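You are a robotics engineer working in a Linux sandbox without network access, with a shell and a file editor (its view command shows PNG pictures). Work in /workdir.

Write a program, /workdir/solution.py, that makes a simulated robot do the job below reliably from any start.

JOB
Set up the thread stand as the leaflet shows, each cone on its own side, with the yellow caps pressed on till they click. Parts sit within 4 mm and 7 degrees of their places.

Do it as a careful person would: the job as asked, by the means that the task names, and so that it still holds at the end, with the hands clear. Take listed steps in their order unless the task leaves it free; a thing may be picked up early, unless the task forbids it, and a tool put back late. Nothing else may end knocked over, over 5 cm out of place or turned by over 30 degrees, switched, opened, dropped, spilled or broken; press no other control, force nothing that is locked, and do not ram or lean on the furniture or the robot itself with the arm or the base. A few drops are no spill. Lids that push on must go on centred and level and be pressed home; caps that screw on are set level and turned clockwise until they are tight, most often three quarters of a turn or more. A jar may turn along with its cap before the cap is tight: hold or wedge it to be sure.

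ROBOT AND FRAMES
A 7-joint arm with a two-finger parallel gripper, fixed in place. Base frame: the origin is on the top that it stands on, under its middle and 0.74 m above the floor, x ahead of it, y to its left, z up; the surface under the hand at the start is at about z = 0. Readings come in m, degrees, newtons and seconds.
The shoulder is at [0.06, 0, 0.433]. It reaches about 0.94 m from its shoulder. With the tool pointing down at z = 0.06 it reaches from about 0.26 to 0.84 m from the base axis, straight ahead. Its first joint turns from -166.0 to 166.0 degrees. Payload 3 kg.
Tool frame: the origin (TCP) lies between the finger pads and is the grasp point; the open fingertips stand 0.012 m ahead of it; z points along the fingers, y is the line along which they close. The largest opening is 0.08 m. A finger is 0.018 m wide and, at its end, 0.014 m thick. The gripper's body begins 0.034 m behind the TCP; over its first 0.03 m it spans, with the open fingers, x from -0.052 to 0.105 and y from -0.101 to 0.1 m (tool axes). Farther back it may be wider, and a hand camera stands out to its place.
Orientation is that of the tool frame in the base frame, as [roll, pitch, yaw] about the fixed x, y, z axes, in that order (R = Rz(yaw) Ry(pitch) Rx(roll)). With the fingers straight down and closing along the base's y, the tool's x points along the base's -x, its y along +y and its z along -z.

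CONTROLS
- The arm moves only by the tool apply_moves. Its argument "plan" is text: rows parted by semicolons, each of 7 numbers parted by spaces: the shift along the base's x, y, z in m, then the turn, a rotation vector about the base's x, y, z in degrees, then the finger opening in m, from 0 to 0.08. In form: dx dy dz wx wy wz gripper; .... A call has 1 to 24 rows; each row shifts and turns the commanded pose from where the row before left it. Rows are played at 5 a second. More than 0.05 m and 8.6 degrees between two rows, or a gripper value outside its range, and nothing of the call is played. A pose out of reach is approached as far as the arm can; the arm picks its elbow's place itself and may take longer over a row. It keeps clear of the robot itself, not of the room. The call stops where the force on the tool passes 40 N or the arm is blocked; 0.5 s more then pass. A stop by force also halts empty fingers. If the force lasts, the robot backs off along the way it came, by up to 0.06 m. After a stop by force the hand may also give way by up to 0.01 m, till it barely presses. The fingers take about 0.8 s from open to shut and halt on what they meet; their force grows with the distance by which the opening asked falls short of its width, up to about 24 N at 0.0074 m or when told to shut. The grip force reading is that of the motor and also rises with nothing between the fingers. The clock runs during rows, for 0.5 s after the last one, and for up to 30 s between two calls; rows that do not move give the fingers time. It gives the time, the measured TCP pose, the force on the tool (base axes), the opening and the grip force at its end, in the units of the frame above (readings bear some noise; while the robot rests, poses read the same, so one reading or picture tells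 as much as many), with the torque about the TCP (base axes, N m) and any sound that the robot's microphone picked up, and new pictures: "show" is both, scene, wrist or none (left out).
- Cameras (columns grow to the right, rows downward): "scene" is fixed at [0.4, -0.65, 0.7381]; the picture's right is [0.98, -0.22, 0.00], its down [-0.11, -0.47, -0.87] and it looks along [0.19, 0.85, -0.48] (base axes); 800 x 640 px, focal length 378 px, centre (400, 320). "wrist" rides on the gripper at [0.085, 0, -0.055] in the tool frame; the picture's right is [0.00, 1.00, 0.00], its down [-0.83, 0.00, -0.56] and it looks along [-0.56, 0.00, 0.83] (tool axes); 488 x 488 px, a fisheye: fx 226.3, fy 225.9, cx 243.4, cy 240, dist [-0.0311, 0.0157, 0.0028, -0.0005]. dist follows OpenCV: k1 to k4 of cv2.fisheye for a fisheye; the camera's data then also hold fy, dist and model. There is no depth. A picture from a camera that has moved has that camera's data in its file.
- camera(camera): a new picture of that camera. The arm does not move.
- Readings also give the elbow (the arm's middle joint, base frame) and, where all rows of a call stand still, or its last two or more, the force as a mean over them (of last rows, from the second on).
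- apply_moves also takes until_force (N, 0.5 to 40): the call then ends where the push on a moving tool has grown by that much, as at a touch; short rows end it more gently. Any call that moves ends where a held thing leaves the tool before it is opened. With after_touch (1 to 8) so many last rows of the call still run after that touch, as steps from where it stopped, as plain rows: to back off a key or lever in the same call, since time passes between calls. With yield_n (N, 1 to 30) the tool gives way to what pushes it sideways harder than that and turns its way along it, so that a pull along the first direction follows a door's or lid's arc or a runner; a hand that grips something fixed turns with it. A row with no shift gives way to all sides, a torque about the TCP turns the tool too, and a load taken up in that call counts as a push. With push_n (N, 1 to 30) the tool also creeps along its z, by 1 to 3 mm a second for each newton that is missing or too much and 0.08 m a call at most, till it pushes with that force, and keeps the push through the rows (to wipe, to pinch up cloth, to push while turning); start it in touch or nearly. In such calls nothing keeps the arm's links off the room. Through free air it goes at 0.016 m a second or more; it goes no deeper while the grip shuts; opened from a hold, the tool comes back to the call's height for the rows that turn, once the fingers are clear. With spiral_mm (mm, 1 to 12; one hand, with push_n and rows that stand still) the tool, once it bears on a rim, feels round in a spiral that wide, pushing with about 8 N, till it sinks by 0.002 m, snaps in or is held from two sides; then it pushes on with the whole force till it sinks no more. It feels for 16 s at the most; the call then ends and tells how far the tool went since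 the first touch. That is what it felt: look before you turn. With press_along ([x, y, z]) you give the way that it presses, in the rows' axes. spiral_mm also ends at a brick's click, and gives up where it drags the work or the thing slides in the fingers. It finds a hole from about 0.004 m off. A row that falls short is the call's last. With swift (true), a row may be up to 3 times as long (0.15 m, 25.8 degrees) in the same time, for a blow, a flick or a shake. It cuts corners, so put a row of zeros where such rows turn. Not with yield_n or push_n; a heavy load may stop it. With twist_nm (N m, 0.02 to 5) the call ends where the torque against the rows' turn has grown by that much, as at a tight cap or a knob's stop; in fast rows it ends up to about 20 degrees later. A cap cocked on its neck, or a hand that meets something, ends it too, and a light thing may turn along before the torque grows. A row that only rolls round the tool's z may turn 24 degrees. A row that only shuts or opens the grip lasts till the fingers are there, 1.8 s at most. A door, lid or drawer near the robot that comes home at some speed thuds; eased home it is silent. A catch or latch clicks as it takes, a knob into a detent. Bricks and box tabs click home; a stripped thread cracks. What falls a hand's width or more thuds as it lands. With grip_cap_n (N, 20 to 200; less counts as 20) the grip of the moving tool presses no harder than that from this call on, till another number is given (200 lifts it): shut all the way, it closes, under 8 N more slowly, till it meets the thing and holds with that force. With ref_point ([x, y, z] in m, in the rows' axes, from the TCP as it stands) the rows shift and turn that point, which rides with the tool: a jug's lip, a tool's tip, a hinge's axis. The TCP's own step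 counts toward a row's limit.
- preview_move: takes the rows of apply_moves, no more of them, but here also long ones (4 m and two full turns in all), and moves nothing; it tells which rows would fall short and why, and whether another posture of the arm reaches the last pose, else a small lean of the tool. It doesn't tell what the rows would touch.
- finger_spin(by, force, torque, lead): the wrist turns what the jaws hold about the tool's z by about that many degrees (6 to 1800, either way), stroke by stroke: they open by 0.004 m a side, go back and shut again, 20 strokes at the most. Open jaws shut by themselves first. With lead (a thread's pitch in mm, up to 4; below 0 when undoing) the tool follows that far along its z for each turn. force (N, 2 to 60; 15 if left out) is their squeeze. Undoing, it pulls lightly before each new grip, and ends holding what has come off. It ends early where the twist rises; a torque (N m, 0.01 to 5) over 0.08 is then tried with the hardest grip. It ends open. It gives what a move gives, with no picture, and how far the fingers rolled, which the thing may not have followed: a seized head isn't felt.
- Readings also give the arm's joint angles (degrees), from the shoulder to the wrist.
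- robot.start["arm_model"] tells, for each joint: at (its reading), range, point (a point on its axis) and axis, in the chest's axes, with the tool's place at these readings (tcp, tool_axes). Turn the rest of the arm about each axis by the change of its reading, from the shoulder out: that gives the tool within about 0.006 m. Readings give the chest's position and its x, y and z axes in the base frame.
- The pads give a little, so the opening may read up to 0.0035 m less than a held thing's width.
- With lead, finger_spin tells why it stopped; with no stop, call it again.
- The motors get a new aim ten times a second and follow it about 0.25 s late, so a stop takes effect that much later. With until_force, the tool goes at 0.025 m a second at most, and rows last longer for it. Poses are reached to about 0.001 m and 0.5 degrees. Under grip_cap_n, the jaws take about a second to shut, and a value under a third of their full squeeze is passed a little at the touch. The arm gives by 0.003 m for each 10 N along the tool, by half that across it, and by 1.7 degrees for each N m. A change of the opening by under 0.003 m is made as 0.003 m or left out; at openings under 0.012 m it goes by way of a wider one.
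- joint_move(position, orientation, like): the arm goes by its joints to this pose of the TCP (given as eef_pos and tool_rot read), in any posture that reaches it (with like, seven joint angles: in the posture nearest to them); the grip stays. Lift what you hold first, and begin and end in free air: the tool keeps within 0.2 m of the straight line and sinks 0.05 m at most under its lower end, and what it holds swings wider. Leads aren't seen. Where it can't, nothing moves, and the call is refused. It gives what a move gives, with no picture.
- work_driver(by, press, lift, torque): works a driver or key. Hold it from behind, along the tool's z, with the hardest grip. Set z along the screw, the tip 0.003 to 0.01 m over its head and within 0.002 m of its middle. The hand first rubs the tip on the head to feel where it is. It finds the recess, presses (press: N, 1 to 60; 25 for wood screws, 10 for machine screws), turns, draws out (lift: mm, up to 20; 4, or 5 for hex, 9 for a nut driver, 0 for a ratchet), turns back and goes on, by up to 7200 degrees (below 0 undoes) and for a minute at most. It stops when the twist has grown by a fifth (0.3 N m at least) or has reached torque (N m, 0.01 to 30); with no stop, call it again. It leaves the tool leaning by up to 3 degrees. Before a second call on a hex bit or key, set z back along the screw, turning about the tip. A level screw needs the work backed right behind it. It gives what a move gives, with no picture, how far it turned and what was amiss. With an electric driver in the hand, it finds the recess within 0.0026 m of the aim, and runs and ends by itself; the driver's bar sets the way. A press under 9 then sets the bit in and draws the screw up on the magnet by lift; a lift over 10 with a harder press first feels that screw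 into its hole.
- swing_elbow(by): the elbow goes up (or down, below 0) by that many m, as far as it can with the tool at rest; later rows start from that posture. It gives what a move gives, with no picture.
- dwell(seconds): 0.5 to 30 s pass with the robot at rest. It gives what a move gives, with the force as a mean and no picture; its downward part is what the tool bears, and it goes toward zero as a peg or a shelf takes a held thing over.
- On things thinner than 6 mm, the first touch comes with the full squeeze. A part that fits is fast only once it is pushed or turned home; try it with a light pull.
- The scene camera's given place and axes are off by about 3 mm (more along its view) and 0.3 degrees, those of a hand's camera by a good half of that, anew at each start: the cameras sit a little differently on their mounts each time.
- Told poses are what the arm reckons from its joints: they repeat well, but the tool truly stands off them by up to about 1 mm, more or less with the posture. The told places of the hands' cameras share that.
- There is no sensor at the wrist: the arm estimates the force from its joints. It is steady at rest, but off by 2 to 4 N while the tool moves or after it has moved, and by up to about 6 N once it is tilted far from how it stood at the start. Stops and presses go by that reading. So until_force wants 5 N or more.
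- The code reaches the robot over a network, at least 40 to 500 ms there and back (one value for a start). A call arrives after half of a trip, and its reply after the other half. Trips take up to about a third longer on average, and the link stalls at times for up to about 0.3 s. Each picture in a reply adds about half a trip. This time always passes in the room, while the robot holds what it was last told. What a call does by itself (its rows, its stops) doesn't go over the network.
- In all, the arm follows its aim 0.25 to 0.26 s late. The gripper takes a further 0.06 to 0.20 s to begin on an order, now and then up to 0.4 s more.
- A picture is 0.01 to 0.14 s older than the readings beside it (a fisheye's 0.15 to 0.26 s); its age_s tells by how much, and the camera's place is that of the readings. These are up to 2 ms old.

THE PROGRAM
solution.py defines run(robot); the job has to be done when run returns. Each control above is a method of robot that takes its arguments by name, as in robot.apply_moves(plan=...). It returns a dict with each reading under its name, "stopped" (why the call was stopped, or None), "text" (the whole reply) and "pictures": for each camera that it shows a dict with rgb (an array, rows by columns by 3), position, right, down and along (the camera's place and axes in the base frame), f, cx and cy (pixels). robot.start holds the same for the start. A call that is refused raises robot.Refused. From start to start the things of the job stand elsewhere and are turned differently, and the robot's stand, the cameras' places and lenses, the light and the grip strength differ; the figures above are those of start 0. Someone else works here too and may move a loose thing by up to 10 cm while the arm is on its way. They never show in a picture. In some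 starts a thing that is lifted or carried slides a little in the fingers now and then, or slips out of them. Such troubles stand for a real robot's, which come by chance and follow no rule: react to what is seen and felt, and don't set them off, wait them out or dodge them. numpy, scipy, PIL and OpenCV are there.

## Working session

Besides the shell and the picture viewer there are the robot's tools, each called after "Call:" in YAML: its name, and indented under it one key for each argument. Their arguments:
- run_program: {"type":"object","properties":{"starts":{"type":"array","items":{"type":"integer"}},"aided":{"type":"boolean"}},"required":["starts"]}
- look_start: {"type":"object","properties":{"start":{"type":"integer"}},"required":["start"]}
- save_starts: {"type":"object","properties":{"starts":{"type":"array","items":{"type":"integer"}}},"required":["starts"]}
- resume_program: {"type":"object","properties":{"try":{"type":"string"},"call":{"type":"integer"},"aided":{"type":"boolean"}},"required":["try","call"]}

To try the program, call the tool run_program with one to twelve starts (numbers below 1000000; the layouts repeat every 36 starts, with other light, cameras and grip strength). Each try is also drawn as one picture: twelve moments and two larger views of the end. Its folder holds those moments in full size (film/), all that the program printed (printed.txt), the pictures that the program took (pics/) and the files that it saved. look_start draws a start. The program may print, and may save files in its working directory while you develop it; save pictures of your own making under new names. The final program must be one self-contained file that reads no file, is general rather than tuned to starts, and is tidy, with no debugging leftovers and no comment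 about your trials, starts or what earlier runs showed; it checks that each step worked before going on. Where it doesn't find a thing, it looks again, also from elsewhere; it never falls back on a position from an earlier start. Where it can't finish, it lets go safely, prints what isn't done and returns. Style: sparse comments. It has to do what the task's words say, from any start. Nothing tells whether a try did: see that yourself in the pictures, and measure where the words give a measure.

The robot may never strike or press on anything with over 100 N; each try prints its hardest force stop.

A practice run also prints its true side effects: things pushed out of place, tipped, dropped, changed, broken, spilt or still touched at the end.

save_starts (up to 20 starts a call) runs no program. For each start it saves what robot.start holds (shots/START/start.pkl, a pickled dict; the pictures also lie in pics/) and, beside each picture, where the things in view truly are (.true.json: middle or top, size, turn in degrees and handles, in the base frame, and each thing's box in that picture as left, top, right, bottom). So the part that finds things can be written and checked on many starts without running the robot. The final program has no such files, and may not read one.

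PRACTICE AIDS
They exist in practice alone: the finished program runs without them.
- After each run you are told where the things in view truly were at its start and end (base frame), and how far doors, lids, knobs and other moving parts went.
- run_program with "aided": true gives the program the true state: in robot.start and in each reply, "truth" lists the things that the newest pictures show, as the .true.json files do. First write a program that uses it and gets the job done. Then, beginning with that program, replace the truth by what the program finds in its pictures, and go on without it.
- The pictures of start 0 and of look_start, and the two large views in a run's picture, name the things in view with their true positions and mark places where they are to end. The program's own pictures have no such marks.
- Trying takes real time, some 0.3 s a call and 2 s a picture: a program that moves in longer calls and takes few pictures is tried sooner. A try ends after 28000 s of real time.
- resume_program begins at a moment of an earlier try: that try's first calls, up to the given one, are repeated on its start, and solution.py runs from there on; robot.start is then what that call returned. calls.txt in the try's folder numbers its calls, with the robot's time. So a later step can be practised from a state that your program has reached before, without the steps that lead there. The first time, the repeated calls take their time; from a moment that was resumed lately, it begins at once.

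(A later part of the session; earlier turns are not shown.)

```bash
cd /workdir && ls && wc -l src/*.py && cat src/g_job.py
```

```text
__pycache__
build.py
cam0.py
dev.py
devhook.py
lib0.py
pics
runs
sabotage.json
shots
solution.py
src
start0
tmp
  192 src/a_arm.py
  198 src/b_shapes.py
  377 src/c_vision.py
  159 src/d_motion.py
  280 src/e_scene.py
  189 src/f_plan.py
  568 src/g_job.py
 1963 total


# ---------------------------------------------------------------- the job

LEAFLET_STEPS = [("spindle", "left"), ("spindle", "right"), ("holder", "left"), ("holder", "right"),
                 ("red cone", "left"), ("blue cone", "right"), ("cap", "left"), ("cap", "right"),
                 ("mast", "back"), ("guide", "back")]
SWEEPS = (((-60, -20, 20, 60), 0.5), ((-80, -40, 0, 40, 80), 0.42), ((-70, -35, 0, 35, 70), 0.6))
SLIDE_ON = ("holder", "red cone", "blue cone")
TOUCH, GIVE = 8, 0.0012
TIP_LIMIT = 0.0093
# Offsets at which a part is tried on a rim, along and across the camera's line of sight.
PECKS = sorted(0.0026 * grid(range(-5, 6), range(-2, 3)) @ [[1, 0], [0.5, 0.866]], key=lambda v: norm(v * [1, 1.5]))[:19]


class Job:
    def __init__(self, robot):
        self.arm, self.scene = Arm(robot), Scene()
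        self.mount = Mount(robot.start["pictures"]["wrist"], self.arm.p, self.arm.R)
        self.stacks = {site: [] for site in SITES}
        self.balance = self.load = self.hold = None
        self.match, self.tries, self.failed_grasps = 0.0, 0, []

    @property
    def foot(self):
        return self.scene.all("foot")[0]

    def is_done(self, kind, site):
        return any(part.kind == kind for part in self.stacks[site])

    def carry(self, load):
        self.load, self.scene.held = load, load and load.kind

    # ------------------------------------------------------------ looking

    def look(self):
        picture = self.arm.picture()
        view = View(picture, self.arm.p, self.arm.R, self.arm.width, self.mount, self.balance)
        view.carried = [self.load.out_of(self.arm.p, self.arm.R)] if self.load else []
        self.balance = view.balance
        dev.view(self, view, picture)  # dev
        return view

    def travel(self, goal):
        for _ in range(3):
            path = route(self.arm.q, goal, self.arm.width, self.load, self.scene.points())
            dev.log("travel" if path else "NO ROUTE", path and len(path), np.round(self.arm.q), np.round(goal))  # dev
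            dev.sabotage(self, path)  # dev
            if path:
                for start, end in zip([self.arm.q] + path, path):
                    self.arm.swing(start, end)
                return
            self.make_room()
        raise Trouble("there is no free way for the arm")

    def make_room(self):
        """Move the hand straight towards the open space over the table."""
        arm, out = self.arm, (self.arm.p - SHOULDER) * [1, 1, 0]
        pull = unit(out) * np.clip(0.48 - norm(out), -0.1, 0.1)
        rise = np.clip(0.4 - arm.p[2], 0, 0.1) * UP
        for shift in (rise + pull, rise + pull / 3, rise / 3 + pull, rise / 3):
            p = arm.p + span(0, 1, 0.1)[:, None] * shift
            gaps = carrying_clearance(p, np.tile(arm.R, (len(p), 1, 1)), arm.width, self.load, self.scene.points())
            if gaps.min() > min(gaps[0] - 0.002, 0.015):
                arm.shift(shift, until_force=15)
                return

    def look_at(self, point, distance, side=None):
        """Pictures of a point from a free place, towards that heading from it if one is given: one, or none."""
        sides = np.arange(0, 360, 30) if side is None else side + span(-30, 30, 15)
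        options = grid(sides, (0, 50, -50, 180), (-15, 0, 20, 40), (1, 1.25, 1.6))
        back = rot(2, options[:, 0]) @ rot(1, 22) @ UP
        R = tool_axes(options[:, 0] + 180 + options[:, 1], options[:, 2])
        askew = norm(back + R @ rot(1, -20) @ UP)
        cost = 8 * askew ** 2 + abs(options[:, 2]) / 25 + 3 * (options[:, 3] - 1)
        cost += 0 if side is None else abs(options[:, 0] - side) / 30
        p, R, cost = (v[askew < 0.45] for v in (point - R @ CAMERA + back * distance * options[:, 3:], R, cost))
        points = self.scene.points()
        q, strain = best_postures(p, R, points, self.arm.q)
        cost += np.where(carrying_clearance(p, R, 0.08, self.load, points) > 0.04, strain, np.inf)
        if np.isinf(cost.min()):
            return []
        self.travel(q[cost.argmin()])
        return [self.look()]

    def circle(self, point, distance):
        """Pictures of a point from three sides."""
        first = heading(self.arm.R[:, 0])
        way = 120 if self.arm.q[6] < -45 else -120
        return [view for side in (first, first - way, first + way) for view in self.look_at(point, distance, side)]

    def overview(self, bearings, radius):
        """Pictures of the table from high above."""
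        views = []
        for bearing in sorted(bearings, reverse=bool(self.arm.q[0] > 0)):
            p = SHOULDER * [1, 1, 0] + rot(2, bearing) @ [radius, 0, 0.48]
            self.travel(best_postures(p[None], tool_axes(bearing, 0)[None], STAND, self.arm.q)[0][0])
            views.append(self.look())
        return views

    def survey(self):
        """Find all things; returns the views that it took."""
        self.arm.slide(np.r_[self.arm.p[:2], max(self.arm.p[2], 0.45)])
        views = []
        for bearings, radius in SWEEPS:
            views += self.overview(bearings, radius)
            self.scene.discover(views[-len(bearings):])
            if "leaflet" in self.scene.missing():
                continue
            for tray in self.scene.all("cone tray") + self.scene.all("spindle tray"):
                close = self.look_at(tray.p + 0.03 * UP, 0.3)
                self.scene.recheck(close, tray.p)
                self.scene.discover(close)
                views += close
            if not self.scene.missing():
                break
        if {"leaflet", "foot"} & set(self.scene.missing()):
            raise Trouble("can't find the " + ", ".join(self.scene.missing()))
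        return views

    def calibrate(self, views):
        """Find how the camera sits on its mount, with more pictures of the foot from all round."""
        bearing = heading(self.foot.p - SHOULDER)
        for side, distance in ((0, 0.2), (-90, 0.16), (180, 0.24), (90, 0.2)):
            close = self.look_at(self.foot.p, distance, bearing + side)
            self.scene.relocate(self.foot, close)
            views += close
        sightings = []
        for thing in self.scene.things:
            if thing.kind not in ("leaflet", "spindle", "mast", "guide"):
                seen = [v for v in views if self.scene.shows(thing, v)]
                sightings += [(thing, seen)] if len(seen) > 1 else []
        if sightings:
            calibrate(self.mount, sightings, self.scene.things)
        for rod in self.scene.things:
            if rod.pivot is not None and rod.base is not None:
                upright = min(in_sleeves(rod.kind, rod.base), key=lambda other: norm(other.p - rod.p))
                self.scene.move(rod, upright)
        for thing, seen in sightings:  # dev
            dev.found("calibrated", thing, agreement(thing, seen, self.scene.things)[0], len(seen))  # dev
        dev.log("mount", np.round(self.mount.error * np.r_[[1000] * 3, [57.3] * 3], 2))  # dev

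    def verify(self, found):
        """Look closely at things that have just been found, as they may lie otherwise or be something else."""
        for thing in found:
            place = thing.middle
            views = self.circle(place, 0.18)
            if views and thing in self.scene.things:
                self.scene.lose(thing)
                self.scene.recheck(views, place)
                for cap in self.scene.discover(views, place, 0.15):
                    if cap.kind == "cap" and 45 < cap.lean < 135:
                        along = self.look_at(cap.middle + 0.09 * cap.R[:, 2], 0.16, heading(cap.R[:, 2]))
                        self.scene.move(cap, hole_down(cap, views + along))

    def search(self, kind, site):
        """Bring the scene up to date round the hand, and search the table if a part of that kind is missing."""
        place = self.arm.p * [1, 1, 0]
        views = self.circle(place, 0.32)
        self.scene.recheck(views, place)
        if kind in self.scene.missing() and norm(place - seat_on(self.foot, kind, site).p * [1, 1, 0]) < 0.12:
            if self.on_site(kind, site, views) and self.secure(kind, site, False):
                return
        before = [t.middle for t in self.scene.ghosts]
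        found = self.scene.discover(views, place, 0.3)
        self.verify([t for t in found if not t.big and all(norm(t.middle - p) > 0.004 for p in before)])
        for bearings, radius in SWEEPS[1:]:
            if kind in self.scene.missing():
                self.verify([t for t in self.scene.discover(self.overview(bearings, radius), place) if not t.big])

    def watch_load(self):
        """Look again, and find how the part lies in the fingers."""
        view = self.look()
        if self.arm.width < self.hold.width / 2:
            raise Trouble(f"the {self.load.kind} slipped out")
        self.load, self.match = pose_in_hand(self.load, view, self.scene.things, self.match)
        dev.log("load", np.round(self.load.p * 1000, 1), np.round(self.load.R[:, 2], 3), self.arm.width)  # dev
        return view

    def watch_stand(self, view):
        planned = self.foot.copy()
        seen = [self.scene.follow(t, [view]) for t in [self.foot] + [t for t in self.scene.things if t.fitted]]
        if seen[0] is False and seen.count(True) < 2 or seen.count(False) > seen.count(True) + 1 or has_moved(planned, self.foot):
            raise Trouble("the foot isn't where it was")

    # ------------------------------------------------------------ taking a part

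    def fitting_plan(self, load, width, site, *without):
        points = self.scene.points(*without, *self.stacks[site][:1])
        return plan_fit(load, width, seat_on(self.foot, load.kind, site), points, self.arm.q)

    def choose(self, kind, site):
        """A grasp from which the part can be fitted, or else set down elsewhere. Parts by the foot go first."""
        loose = [t for t in self.scene.all(kind) if not t.fitted]
        if not loose:
            raise Trouble(f"no {kind} is in sight")

        def fit_cost(part, load, width):
            return self.fitting_plan(load, width, site, part).cost

        def rest_cost(part, load, width):
            return plan_rest(load, width, self.scene.free_spots(part), self.scene.points(part), self.arm.q).cost

        in_the_way = [t for t in loose if norm((t.middle - self.foot.p)[:2]) < 0.13]
        for parts in filter(None, (in_the_way, loose)):
            for sequel in (fit_cost, rest_cost):
                grasps = [plan_pick(self.scene, t, FITTINGS[kind].holds, sequel is fit_cost, sequel, self.arm.q,
                                    self.failed_grasps) for t in parts]
                grasp = min(grasps, key=lambda g: g.cost)
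                if np.isfinite(grasp.cost):
                    return grasp
        self.drag(loose[0])
        raise Trouble(f"the {kind} had to be drawn out")

    def touch(self, press):
        """Come down on a spot with the shut fingertips."""
        self.arm.grip(0)
        self.travel(press.posture)
        self.arm.slide(press.p + 0.012 * UP, until_force=TOUCH)
        self.arm.slide(press.p - 0.006 * UP, step=0.001, until_force=TOUCH)

    def drag(self, part):
        press = plan_drag(self.scene, part, self.arm.q)
        if np.isinf(press.cost):
            raise Trouble(f"the {part.kind} can't be reached where it is")
        dev.log("drag", part.kind, round(press.cost, 1), np.round(press.p, 3), np.round(press.stroke, 3))  # dev
        self.touch(press)
        dev.log("touched", np.round((self.arm.p - press.p) * 1000, 1), self.arm.force)  # dev
        self.arm.slide(self.arm.p - 0.002 * UP)
        self.arm.shift(press.stroke, step=0.004, until_force=25)
        dev.log("dragged", np.round((self.arm.p - press.p) * 1000, 1), self.arm.force)  # dev
        self.arm.shift(0.06 * UP)

    def reach(self, grasp, wary):
        """Put the open fingers round a part, checking that it is where it was; if wary, its neighbours too."""
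        arm, scene, part, hold = self.arm, self.scene, grasp.part, grasp.hold
        dev.log("pick", part.kind, "cost", round(grasp.cost, 2), "tilt", grasp.tilt, "hold", hold.point * 1000, grasp.opening, "lean", round(part.lean))  # dev
        planned, views = part.copy(), []
        arm.grip(0.08)
        self.travel(grasp.posture)
        for distance in (0.045, 0):
            views.append(self.look())
            if scene.follow(part, views[-1:], 0.2) is False:
                scene.lose(part)
            if part not in scene.things or has_moved(planned, part):
                raise Trouble(f"the {part.kind} isn't where it was")
            for other in scene.loose_near(part.middle, 0.15) if distance else []:
                if other is not part and scene.follow(other, views, 0.55) is False and wary:
                    raise Trouble(f"the {other.kind} isn't where it was")
            scene.move(part, scene.refined(part, views, 2.5)[1])
            dev.found("aim", part, 0)  # dev
            p, R, _ = (v[grasp.number] for v in grasp_poses(scene, part, hold, grasp.tilt, grasp.opening))
            arm.opening = grasp.opening
            goal = p + distance * way_out(R)
            if not arm.slide(goal, R, until_force=TOUCH) and norm(arm.p - goal) > 0.003:
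                self.failed_grasps.append(R)
                raise Trouble(f"the hand met something on its way to the {part.kind}")

    def feel_end(self, rod):
        """Tell a fallen rod's tip from its foot by the width of one end; tells whether an end can be reached."""
        arm = self.arm
        grasp = plan_pick(self.scene, rod, END_HOLDS[rod.kind], False, lambda *_: 0, arm.q, self.failed_grasps)
        if np.isinf(grasp.cost):
            return False
        self.reach(grasp, False)
        arm.grip(0)
        width = arm.width
        dev.log("end", width, "expected", grasp.hold.width)  # dev
        arm.grip(grasp.opening)
        arm.shift(APPROACH * way_out(arm.R), until_force=15)
        if not 0.004 < width < 0.0135:
            self.scene.lose(rod)
            raise Trouble(f"the {rod.kind}'s end isn't where it seemed")
        if (width > TIP_LIMIT) != (grasp.hold.width > TIP_LIMIT):
            self.scene.move(rod, rod.turned_over())
        return True

    def pick(self, kind, site, wary):
        """Take up a part of that kind."""
        grasp, right_way_up = self.choose(kind, site), True
        if kind in RODS and grasp.part.pivot is None:
            right_way_up = self.feel_end(grasp.part)
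            grasp = self.choose(kind, site)
        arm, scene, part, hold = self.arm, self.scene, grasp.part, grasp.hold
        self.reach(grasp, wary)
        score, pose = scene.refined(part, [self.look()], 3)
        dev.found("between", pose, score)  # dev
        load = (pose if score > credible(part.kind) else part).within(arm.p, arm.R)
        arm.grip(0)
        dev.log("gripped", arm.width, "in tool", np.round(load.p * 1000, 1))  # dev
        if not -0.005 < arm.width - hold.width < 0.0015:
            self.failed_grasps.append(arm.R)
            raise Trouble(f"the fingers didn't close on the {part.kind} alone")
        scene.things.remove(part)
        self.carry(centred(load, hold))
        self.hold, self.match = hold, score
        self.tries = 2 if right_way_up and not hold.makeshift else 0
        threaded = part.base.top[2] - part.p[2] if part.base and part.base.kind in RODS else 0
        if not arm.shift((threaded + 0.06) * UP, step=0.01):
            raise Trouble(f"the {part.kind} didn't come along")

    # ------------------------------------------------------------ placing a part

    def bring(self, point, R, step=0.03):
        """Move the held part to a pose, as far as it goes without touching."""
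        tool = R @ self.load.R.T
        arrived = self.arm.slide(point - tool @ self.load.p, tool, step, until_force=TOUCH)
        if self.arm.slipped:
            raise Trouble(f"the {self.load.kind} slipped out")
        return arrived

    def let_go(self):
        self.arm.relax()
        self.arm.grip(self.arm.width + 0.018)
        self.carry(None)
        self.arm.shift(0.03 * way_out(self.arm.R), step=0.015, until_force=15)
        self.arm.shift(0.06 * UP)
        self.arm.grip(0.08)

    def set_down(self):
        """Put the held part on a free spot."""
        placing = plan_rest(self.load, self.hold.width, self.scene.free_spots(), self.scene.points(), self.arm.q)
        if np.isinf(placing.cost):
            raise Trouble(f"there is no room to put the {self.load.kind} down")
        dev.log("set down", round(placing.cost, 1), np.round(placing.pose.p, 3), round(placing.pose.lean))  # dev
        self.travel(placing.posture)
        self.bring(placing.pose.p + 0.015 * UP, placing.pose.R)
        self.bring(placing.pose.p - 0.003 * UP, placing.pose.R, 0.002)
        self.let_go()

    def mouth(self, kind, site):
        """Where the part's underside meets the socket or the rod's tip. A cone shows best where its spindle is."""
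        stack = self.stacks[site]
        if not stack:
            return seat_on(self.foot, kind, site).at(FITTINGS[kind].depth * UP)
        guide = stack[-1] if kind == "cap" else stack[0]
        return guide.at((stack[0].top - guide.p)[2] * UP)

    def gauge(self, site, R):
        """Find how far a rod has slid in the fingers by setting its end on the socket's rim."""
        rim = self.mouth(self.load.kind, site) + 0.009 * (R @ self.load.R.T)[:, 1]
        self.bring(rim + 0.03 * UP, R)
        for _ in range(3):
            if self.bring(rim - 0.015 * UP, R, 0.002):
                self.arm.shift(0.045 * UP)
                raise Trouble("the socket's rim can't be felt")
            slide = (self.load.out_of(self.arm.p, self.arm.R).p - rim)[2] + GIVE
            dev.log("gauge", round(slide * 1000, 1), self.arm.force)  # dev
            self.load.p -= slide * self.load.R[:, 2]
            self.arm.shift(0.012 * UP)
            if abs(slide) < 0.003:
                break

    def put(self, site):
        """Fit the held part and let it go; tells whether it was felt or heard to go home."""
        kind = self.load.kind
        self.watch_load()
        placing = self.fitting_plan(self.load, self.hold.width, site)
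        dev.log("put", kind, site, "cost", round(placing.cost, 2))  # dev
        if np.isinf(placing.cost) or not self.tries:
            self.set_down()
            raise Trouble(f"the {kind} needs another grip")
        turned = self.foot.R.T @ placing.pose.R
        self.travel(placing.posture)
        self.watch_stand(self.watch_load())
        try:
            if kind in RODS:
                self.gauge(site, self.foot.R @ turned)
            self.bring(self.mouth(kind, site) + 0.012 * UP, self.foot.R @ turned)
            view = self.watch_load()
            for thing in self.stacks[site] or [self.foot]:
                self.scene.follow(thing, [view])
            home = self.insert(site, self.foot.R @ turned)
        except Trouble:
            self.tries -= 1
            raise
        self.let_go()
        return home

    def insert(self, site, R):
        """Lower the part into its place, trying nearby spots where it meets a rim."""
        arm, kind = self.arm, self.load.kind
        depth, short = FITTINGS[kind].depth, shortfall(self.load)
        seat, mouth = seat_on(self.foot, kind, site).p, self.mouth(kind, site)
        across = (R @ self.load.R.T)[:, 1]
        pecks = np.array(PECKS) @ [np.cross(across, UP), across]

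        def height():
            return self.load.out_of(arm.p, arm.R).p[2] - seat[2]

        def lower(to, offset, step=0.03):
            self.bring(seat + offset + (mouth - seat) * [1, 1, 0] * np.clip(to / depth, 0, 1) + to * UP, R, step)

        def rise(by):
            arm.shift(by * UP)

        def give_up(why):
            rise(depth + 0.03 - height())
            raise Trouble(f"the {kind} {why}")

        rim = depth
        for offset in list(pecks) + [pecks[0]]:
            lower(rim + 0.004, offset)
            lower(rim - 0.008, offset, 0.002)
            dev.log("peck", np.round(offset * 1000, 1), round(height() * 1000, 1), "of", round(depth * 1000), arm.force)  # dev
            if height() < rim - 0.0045:
                break
            rim = max(depth, height()) if height() < depth + 0.02 else rim
            rise(rim + 0.004 - height() if height() < rim + 0.002 else 0.003)
        else:
            give_up("won't go on")
        if kind == "cap":
            return self.push_till_click()
        for nudge_by in pecks[:7] * 0.4:
            lower(short or (-0.012 if kind in RODS else -0.004), offset + nudge_by, 0.005)
            dev.log("down", round(height() * 1000, 1), "short", round(short * 1000), arm.force)  # dev
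            if height() < short + 0.004 or kind in RODS:
                return height() < short + 0.004
            rise(0.003)
            lower(height(), offset)
        if height() > short + 0.02:
            give_up("is stuck")
        return False

    def push_till_click(self):
        clicks = self.arm.clicks
        for force in (26, 33):
            if self.arm.clicks == clicks:
                self.arm.shift(-0.016 * UP, step=0.001, until_force=force)
                dev.log("pressed", np.round(self.arm.p[2] * 1000, 1), self.arm.force, self.arm.clicks)  # dev
                self.arm.relax()
        return self.arm.clicks > clicks

    # ------------------------------------------------------------ checking a part

    def on_site(self, kind, site, views):
        """The part as the views show it on its site, at whatever height, or None."""
        part, others = seat_on(self.foot, kind, site), self.scene.things
        if kind not in RODS:
            part.p[:2] += (self.mouth(kind, site) - part.p)[:2] * (part.p[2] / (part.p[2] + FITTINGS[kind].depth))
            heights = span(0, FITTINGS[kind].depth, 0.001)
            part.p += heights[(sweep(part, views, others, heights[:, None] * UP, 0.001) - heights).argmax()] * UP
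        fit(part, views, others, spread(1, 1, 2, 1.5, 1.5, 3 * bool(part.shape.symmetry)), pivot=part.middle)
        score = agreement(part, views, others)[0]
        dev.found("on site", part, score, round((part.p[2] - FITTINGS[kind].seat) * 1000, 1))  # dev
        return part if score > credible(kind) else None

    def press_home(self, part, site):
        """Push a part down with the shut fingertips; tells whether it is home."""
        arm, seat = self.arm, seat_on(self.foot, part.kind, site)
        press = plan_press(part.top[None], seat.top - part.top, self.scene.points(*self.stacks[site]), arm.q)
        if np.isinf(press.cost):
            raise Trouble(f"the {part.kind} can't be reached to press it")
        self.scene.ghosts.append(part)
        self.touch(press)
        self.scene.ghosts.remove(part)
        if part.kind == "cap":
            home = self.push_till_click()
        else:
            arm.slide(press.p + (press.stroke[2] - 0.005) * UP, step=0.001, until_force=12)
            home = arm.p[2] < press.p[2] + press.stroke[2] + 0.0035
        dev.log("press home", home, round((arm.p[2] - press.p[2] - press.stroke[2]) * 1000, 1))  # dev
        arm.shift(0.07 * UP)
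        arm.grip(0.08)
        return home

    def secure(self, kind, site, home):
        """Check that the part is on its site, and press it home unless it is known to be; tells whether it is fitted."""
        seat = seat_on(self.foot, kind, site)
        part = self.on_site(kind, site, [self.look()])
        if part is None or not home or part.p[2] > seat.p[2] + 0.004:
            views = self.circle(seat.middle, 0.2)
            self.scene.follow(self.foot, views)
            part = self.on_site(kind, site, views)
        if part is None:
            return False
        if kind in SLIDE_ON and part.p[2] > seat.p[2] + 0.005:
            part.base, part.pivot = self.stacks[site][0], None
            self.scene.add(part)
            return False
        if kind not in SLIDE_ON and not home:
            home = self.press_home(part, site)
            part = self.on_site(kind, site, [self.look()])
            if part is None or not home and (kind != "cap" or part.p[2] > seat.p[2] + 0.003):
                return False
        seat = seat_on(self.foot, kind, site)
        seat.fitted = True
        self.scene.add(seat)
        self.stacks[site].append(seat)
        return True

    # ------------------------------------------------------------ the whole

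    def back_off(self):
        self.arm.shift(np.zeros(3))
        if self.load and self.arm.width > self.hold.width / 2:
            self.arm.shift(0.02 * UP, until_force=15)
        elif self.arm.p[2] < 0.22:
            self.let_go()
        else:
            self.carry(None)
            self.arm.grip(0.08)

    def free_hand(self):
        """Put down whatever is held, if need be right below the hand."""
        self.back_off()
        if self.load:
            try:
                self.set_down()
            except Trouble:
                self.arm.shift(-self.arm.p[2] * UP, until_force=TOUCH)
                self.let_go()

    def step(self, kind, site):
        self.failed_grasps = []
        for attempt in range(14):
            try:
                if attempt:
                    self.back_off()
                    self.search(kind, site)
                    if self.is_done(kind, site):
                        return True
                if not self.load:
                    self.pick(kind, site, attempt == 0)
                if self.secure(kind, site, self.put(site)):
                    return True
                raise Trouble(f"the {kind} isn't in its place")
            except Trouble as trouble:
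                print(f"{kind}, {site}: {trouble}")
                dev.log("TROUBLE", trouble, np.round(self.arm.p, 3))  # dev
        self.free_hand()
        return False

    def review(self):
        """Look the stand over; parts that aren't on it any more are to be fitted again."""
        views = self.circle(self.foot.p + 0.08 * UP, 0.26)
        self.scene.relocate(self.foot, views)
        for stack in self.stacks.values():
            while stack and self.scene.follow(stack[-1], views) is False:
                self.scene.things.remove(stack.pop())

    def work(self):
        self.calibrate(self.survey())
        for _ in range(2):
            blocked = set()
            for kind, site in LEAFLET_STEPS:
                if not (self.is_done(kind, site) or site in blocked or self.step(kind, site)):
                    blocked.add(site)
            self.review()
            if blocked or all(self.is_done(*step) for step in LEAFLET_STEPS):
                break


def has_moved(before, now):
    return norm(now.middle - before.middle) > 0.01 or norm(turn_between(before.R, now.R)) > 0.15


def run(robot):
    dev.begin(robot)  # dev
    job = Job(robot)
    try:
        job.work()
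    except Trouble as trouble:
        print(f"Stopped: {trouble}")
        job.free_hand()
    left = [f"{kind} ({site})" for kind, site in LEAFLET_STEPS if not job.is_done(kind, site)]
    print("Not fitted: " + ", ".join(left) if left else "The thread stand is set up.")
    dev.end(job)  # dev
```

```bash
cd /workdir && cat src/f_plan.py
```

```text
# ---------------------------------------------------------------- planning

class Hold:
    """A way to grip a part, in mm in its own frame: the point between the pads, the width there,
    the hand's yaws and range of tilts that suit it, and the height that the fingertips must stay above.
    A makeshift hold only serves to move the part to a better place."""

    def __init__(self, point, width, cost=0, yaws=range(0, 360, 15), tilts=(0, 180), above=-np.inf, makeshift=False):
        self.point, self.width, self.above = MM * np.array(point), MM * width, MM * above
        self.cost, self.yaws, self.tilts, self.makeshift = cost, np.array(yaws), tilts, makeshift


def makeshifts(heights, width, **options):
    return [Hold((0, 0, z), width, 3, makeshift=True, **options) for z in heights]


class Fitting:
    """How a part is fitted, in mm: its seat's height over the table, how far above the seat it meets the socket
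    or rod that takes it, and from how far above that the camera sees both."""

    def __init__(self, seat, depth, hover, *holds):
        self.seat, self.depth, self.hover, self.holds = MM * seat, MM * depth, MM * hover, holds


SQUARE = (0, 90, 180, 270)
CONE_FITTING = Fitting(38, 97, 65, Hold((0, 0, 66), 42), Hold((0, 0, 16), 50, 4), *makeshifts((2,), 52))
FITTINGS = {
    "spindle": Fitting(10, 18, 45, Hold((0, 0, 100), 12), Hold((0, 0, 72), 12, 1.5), *makeshifts((4, 25, 50, 111), 12)),
    "holder": Fitting(28, 107, 65, Hold((0, 0, 20), 24, above=12), Hold((0, 0, 5), 56, 3)),
    "red cone": CONE_FITTING,
    "blue cone": CONE_FITTING,
    "cap": Fitting(123, 12, 35, Hold((0, 0, 10), 26, tilts=(0, 45)), *makeshifts((-6, 10, 23), 26)),
    "mast": Fitting(10, 26, 45, Hold((0, 0, 146), 12, 0, SQUARE), Hold((0, 0, 105), 12, 1.5, SQUARE),
                    *makeshifts((4, 25, 50, 78, 125), 12, yaws=SQUARE), *makeshifts((168,), 8, yaws=SQUARE)),
    "guide": Fitting(165, 18, 35, Hold((0, -2, 10), 24, 0, (0, 180), (0, 0)), Hold((0, 0, 10), 20, 1, SQUARE, above=7.5),
                     Hold((0, -3, 6), 26, 0, (0, 180), (120, 180), makeshift=True)),
}
END_HOLDS = {"spindle": (Hold((0, 0, 119), 8, above=117), Hold((0, 0, -2), 12)),
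             "mast": (Hold((0, 0, 166), 8, 0, SQUARE, above=162), Hold((0, 0, -2), 12, 0, SQUARE))}
SITES = {"left": ROUND_SOCKETS[0], "right": ROUND_SOCKETS[1], "back": SQUARE_SOCKET}
APPROACH = 0.11
DRAG = 0.045
FINGERTIPS = np.array([0, 0, 0.012])
SPARE_OPENINGS = ((0.024, 0), (0.011, 3), (0.006, 6))

Grasp = namedtuple("Grasp", "cost posture part hold tilt opening number", defaults=[None] * 6)
Placing = namedtuple("Placing", "cost posture pose", defaults=[None] * 2)
Press = namedtuple("Press", "cost posture p stroke", defaults=[None] * 3)


def seat_on(foot, kind, site):
    seat = Thing(kind, MM * SITES[site] * [1, 1, 0] + FITTINGS[kind].seat * UP, np.eye(3)).out_of(foot.p, foot.R)
    seat.base, seat.pivot = foot, 0.022 - FITTINGS[kind].seat
    return seat


def grasp_poses(scene, part, hold, tilt, opening):
    """Tool poses that grip the part with that tilt against its axis, and how far the floor lifts them off it."""
    tips = box_corners(hand_boxes(opening)[6::2] * [0.9, 1, 1]).T
    local = tool_axes(hold.yaws, tilt)
    along = np.maximum(hold.above - hold.point[2] - (local[:, 2] @ tips).min(1), 0)
    p, R = part.at(hold.point + along[:, None] * UP), part.R @ local
    floor = scene.support(part.at(hold.point))[1]
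    rise = np.maximum(floor + 0.0015 - p[:, 2] - (R[:, 2] @ tips).min(1), 0)
    return p + rise[:, None] * UP, R, rise


def centred(load, hold):
    """A part's pose in the tool frame once the pads have squared and centred it."""
    axis = load.R[:, 2]
    R = turn(np.cross(axis, unit(axis * [1, 0, 1]))) @ load.R
    if load.shape.symmetry:
        R = R @ rot(2, wrap(heading(R[1]), 90))
    return Thing(load.kind, load.at(hold.point) * [1, 0, 1] - R @ hold.point, R)


def shortfall(load):
    """How far above its seat a part has to be let go, as the rod through it would meet the palm."""
    if load.kind in RODS:
        return 0.0
    lengths = span(0, FITTINGS[load.kind].depth, 0.001)
    tips, margin = load.at(lengths[:, None] * UP)[:, None], [0.007, 0.007, 0.004]
    hits = ((tips > HAND_BOXES[:, 0] - margin) & (tips < HAND_BOXES[:, 1] + margin)).all(2).any(1)
    return lengths[-1] - lengths[hits].min(initial=lengths[-1])


def plan_fit(load, width, seat, points, near):
    """The cheapest way to bring a part that is held like this down to its seat."""
    fitting, short = FITTINGS[load.kind], shortfall(load)
    turns = seat.R @ rot(2, np.arange(0, 360, load.shape.symmetry or 15))
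    R = turns @ load.R.T
    p = seat.p + short * UP - R @ load.p
    boxes = hand_boxes(min(width + 0.018, 0.08))
    strokes = np.tile((fitting.depth - short + fitting.hover) * UP, (len(p), 1))
    cost, postures = rate_strokes(p, R, strokes, hand_clearance(p, R, boxes, points) + 0.003, boxes, points, near)
    return Placing(cost.min(), postures[cost.argmin()], Thing(load.kind, seat.p, turns[cost.argmin()]))


def plan_rest(load, width, spots, points, near):
    """The cheapest way to set a held part down on one of the spots, as upright as the hand allows."""
    if not len(spots):
        return Placing(np.inf)
    boxes = hand_boxes(min(width + 0.018, 0.08))
    options = grid(np.arange(len(spots)), np.arange(0, 360, 30))
    places, raised = spots[options[:, 0]], points[points[:, 2] > 0.005]
    upright = np.degrees(np.arctan2(load.R[0, 2], -load.R[2, 2]))
    for lean in sorted(range(-144, 145, 8), key=abs):
        R = tool_axes(options[:, 1], upright + lean)
        lowest = min((load.at(load.shape.corners) @ R[0, 2]).min(), (box_corners(boxes[6:]) @ R[0, 2]).min() - 0.001)
        if abs(wrap(upright + lean)) > 92 or (box_corners(boxes[:6]) @ R[0, 2]).min() < lowest + 0.006:
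            continue
        p = places - (R @ load.middle) * [1, 1, 0] - lowest * UP
        gap = np.minimum(hand_clearance(p, R, boxes[:6], points), hand_clearance(p, R, boxes[6:], raised, -np.inf))
        cost, postures = rate_strokes(p, R, np.tile(0.07 * UP, (len(p), 1)), gap - 0.004, boxes, points, near)
        cost += options[:, 0] / 5
        if np.isfinite(cost.min()):
            best = cost.argmin()
            askew = abs(lean) / 6 + 3 * (abs(lean) > 50) + 10 * (abs(lean) > 115)
            return Placing(cost[best] + askew, postures[best], load.out_of(p[best], R[best]))
    return Placing(np.inf)


def plan_pick(scene, part, holds, for_fitting, sequel, near, failed):
    """The cheapest grasp of a part, unlike the tool orientations that have failed; sequel rates what follows it."""
    points = scene.points(part, part.base if part.base and part.base.kind in RODS else None)
    own = part.at(part.shape.points)
    options = [(hold.cost + extra + (abs(tilt) + abs(part.lean - abs(tilt))) / 40, hold, tilt, min(hold.width + spare, 0.08))
               for hold in holds for tilt in span(-180, 180, 15) for spare, extra in SPARE_OPENINGS
               if hold.tilts[0] <= abs(tilt) <= hold.tilts[1] and not (for_fitting and (hold.makeshift or abs(tilt) > 90))]
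    best, rated = Grasp(np.inf), 0
    for least, hold, tilt, opening in sorted(options, key=lambda option: option[0]):
        if best.cost < least + 1 or rated > (200 if for_fitting else 16):
            break
        p, R, rise = grasp_poses(scene, part, hold, tilt, opening)
        numbers = np.nonzero((rise < 0.011) & (R[:, 2, 2] < -0.42))[0]
        if not len(numbers):
            continue
        p, R, boxes = p[numbers], R[numbers], hand_boxes(opening)
        raised = points[points[:, 2] > scene.support(part.at(hold.point))[1] + 0.001]
        jaws = np.concatenate([boxes[6:], [boxes[6] * [1, 0, 1] + [[0, -opening / 2, 0], [0, opening / 2, 0]]]])
        gap = np.minimum(hand_clearance(p, R, boxes[:6], points), hand_clearance(p, R, jaws, raised, -np.inf) + 0.001)
        gap = np.minimum(gap, hand_clearance(p, R, boxes[:6], own) + 0.012)
        gap[hand_clearance(p, R, boxes, own, -np.inf) < 0.0005] = 0
        cost, postures = rate_strokes(p, R, APPROACH * way_out(R), gap, boxes, points, near)
        cost += least + (np.degrees(np.arccos(-R[:, 2, 2].clip(-1, 1))) - abs(part.lean - abs(tilt))) / 40
        cost += sum(3 * (norm(turn_between(other, R)) < 0.4) for other in failed)
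        for i in np.argsort(cost)[:2 if part.kind == "guide" else 1]:
            if cost[i] < best.cost:
                rated += 1
                total = cost[i] + sequel(part, part.within(p[i], R[i]), hold.width) / 2
                if total < best.cost:
                    best = Grasp(total, postures[i], part, hold, tilt, opening, numbers[i])
    return best


def plan_press(spots, stroke, points, near):
    """The cheapest way to set the shut fingertips on one of the spots and move them by the stroke."""
    options = grid(np.arange(len(spots)), np.arange(0, 360, 15), (-40, -20, 0, 20, 40))
    R, boxes = tool_axes(options[:, 1], options[:, 2]), hand_boxes(0)
    p = spots[options[:, 0]] - R @ FINGERTIPS + 0.009 * np.sin(np.radians(abs(options[:, 2:]))) * UP
    gap = np.minimum(*(hand_clearance(p + part * stroke, R, boxes[:6], points) for part in (0, 1)))
    gap = np.minimum(gap, hand_clearance(p, R, boxes[6:], points) + 0.003)
    cost, postures = rate_strokes(p, R, np.tile(0.06 * UP, (len(p), 1)), gap, boxes, points, near)
    cost += abs(options[:, 2]) / 10 + options[:, 0]
    return Press(cost.min(), postures[cost.argmin()], p[cost.argmin()], stroke)


def plan_drag(scene, part, near):
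    """A way to press on top of a part and draw it towards the open."""
    points, own = scene.points(part), part.at(part.shape.points)
    walls = points[(points[:, 2] > part.lowest + 0.003) & (norm(points - part.middle) < 0.3), :2]

    def room(shift):
        return norm(walls - (own + shift)[:, None, :2]).min(1, initial=0.08)

    def gain(shift):
        return room(shift).mean() + room(shift).min() - max(abs(norm((part.middle + shift)[:2]) - 0.55), 0.15) / 2

    tops = part.at(np.outer((0.5, 0.2, 0.8), part.shape.height * UP)) + UP
    tops[:, 2] -= [part.trace(top, -UP[None])[0][0] for top in tops]
    strokes = [s for s in rot(2, np.arange(0, 360, 20)) @ (DRAG * EX)
               if min(room(k * s).min() for k in (0.25, 0.5, 0.75)) > min(room(0).min(), 0.006) - 0.001]
    for stroke in sorted(strokes, key=gain, reverse=True)[:4]:
        press = plan_press(tops[np.isfinite(tops[:, 2])], stroke, points, near)
        if np.isfinite(press.cost):
            return press
    return Press(np.inf)
```

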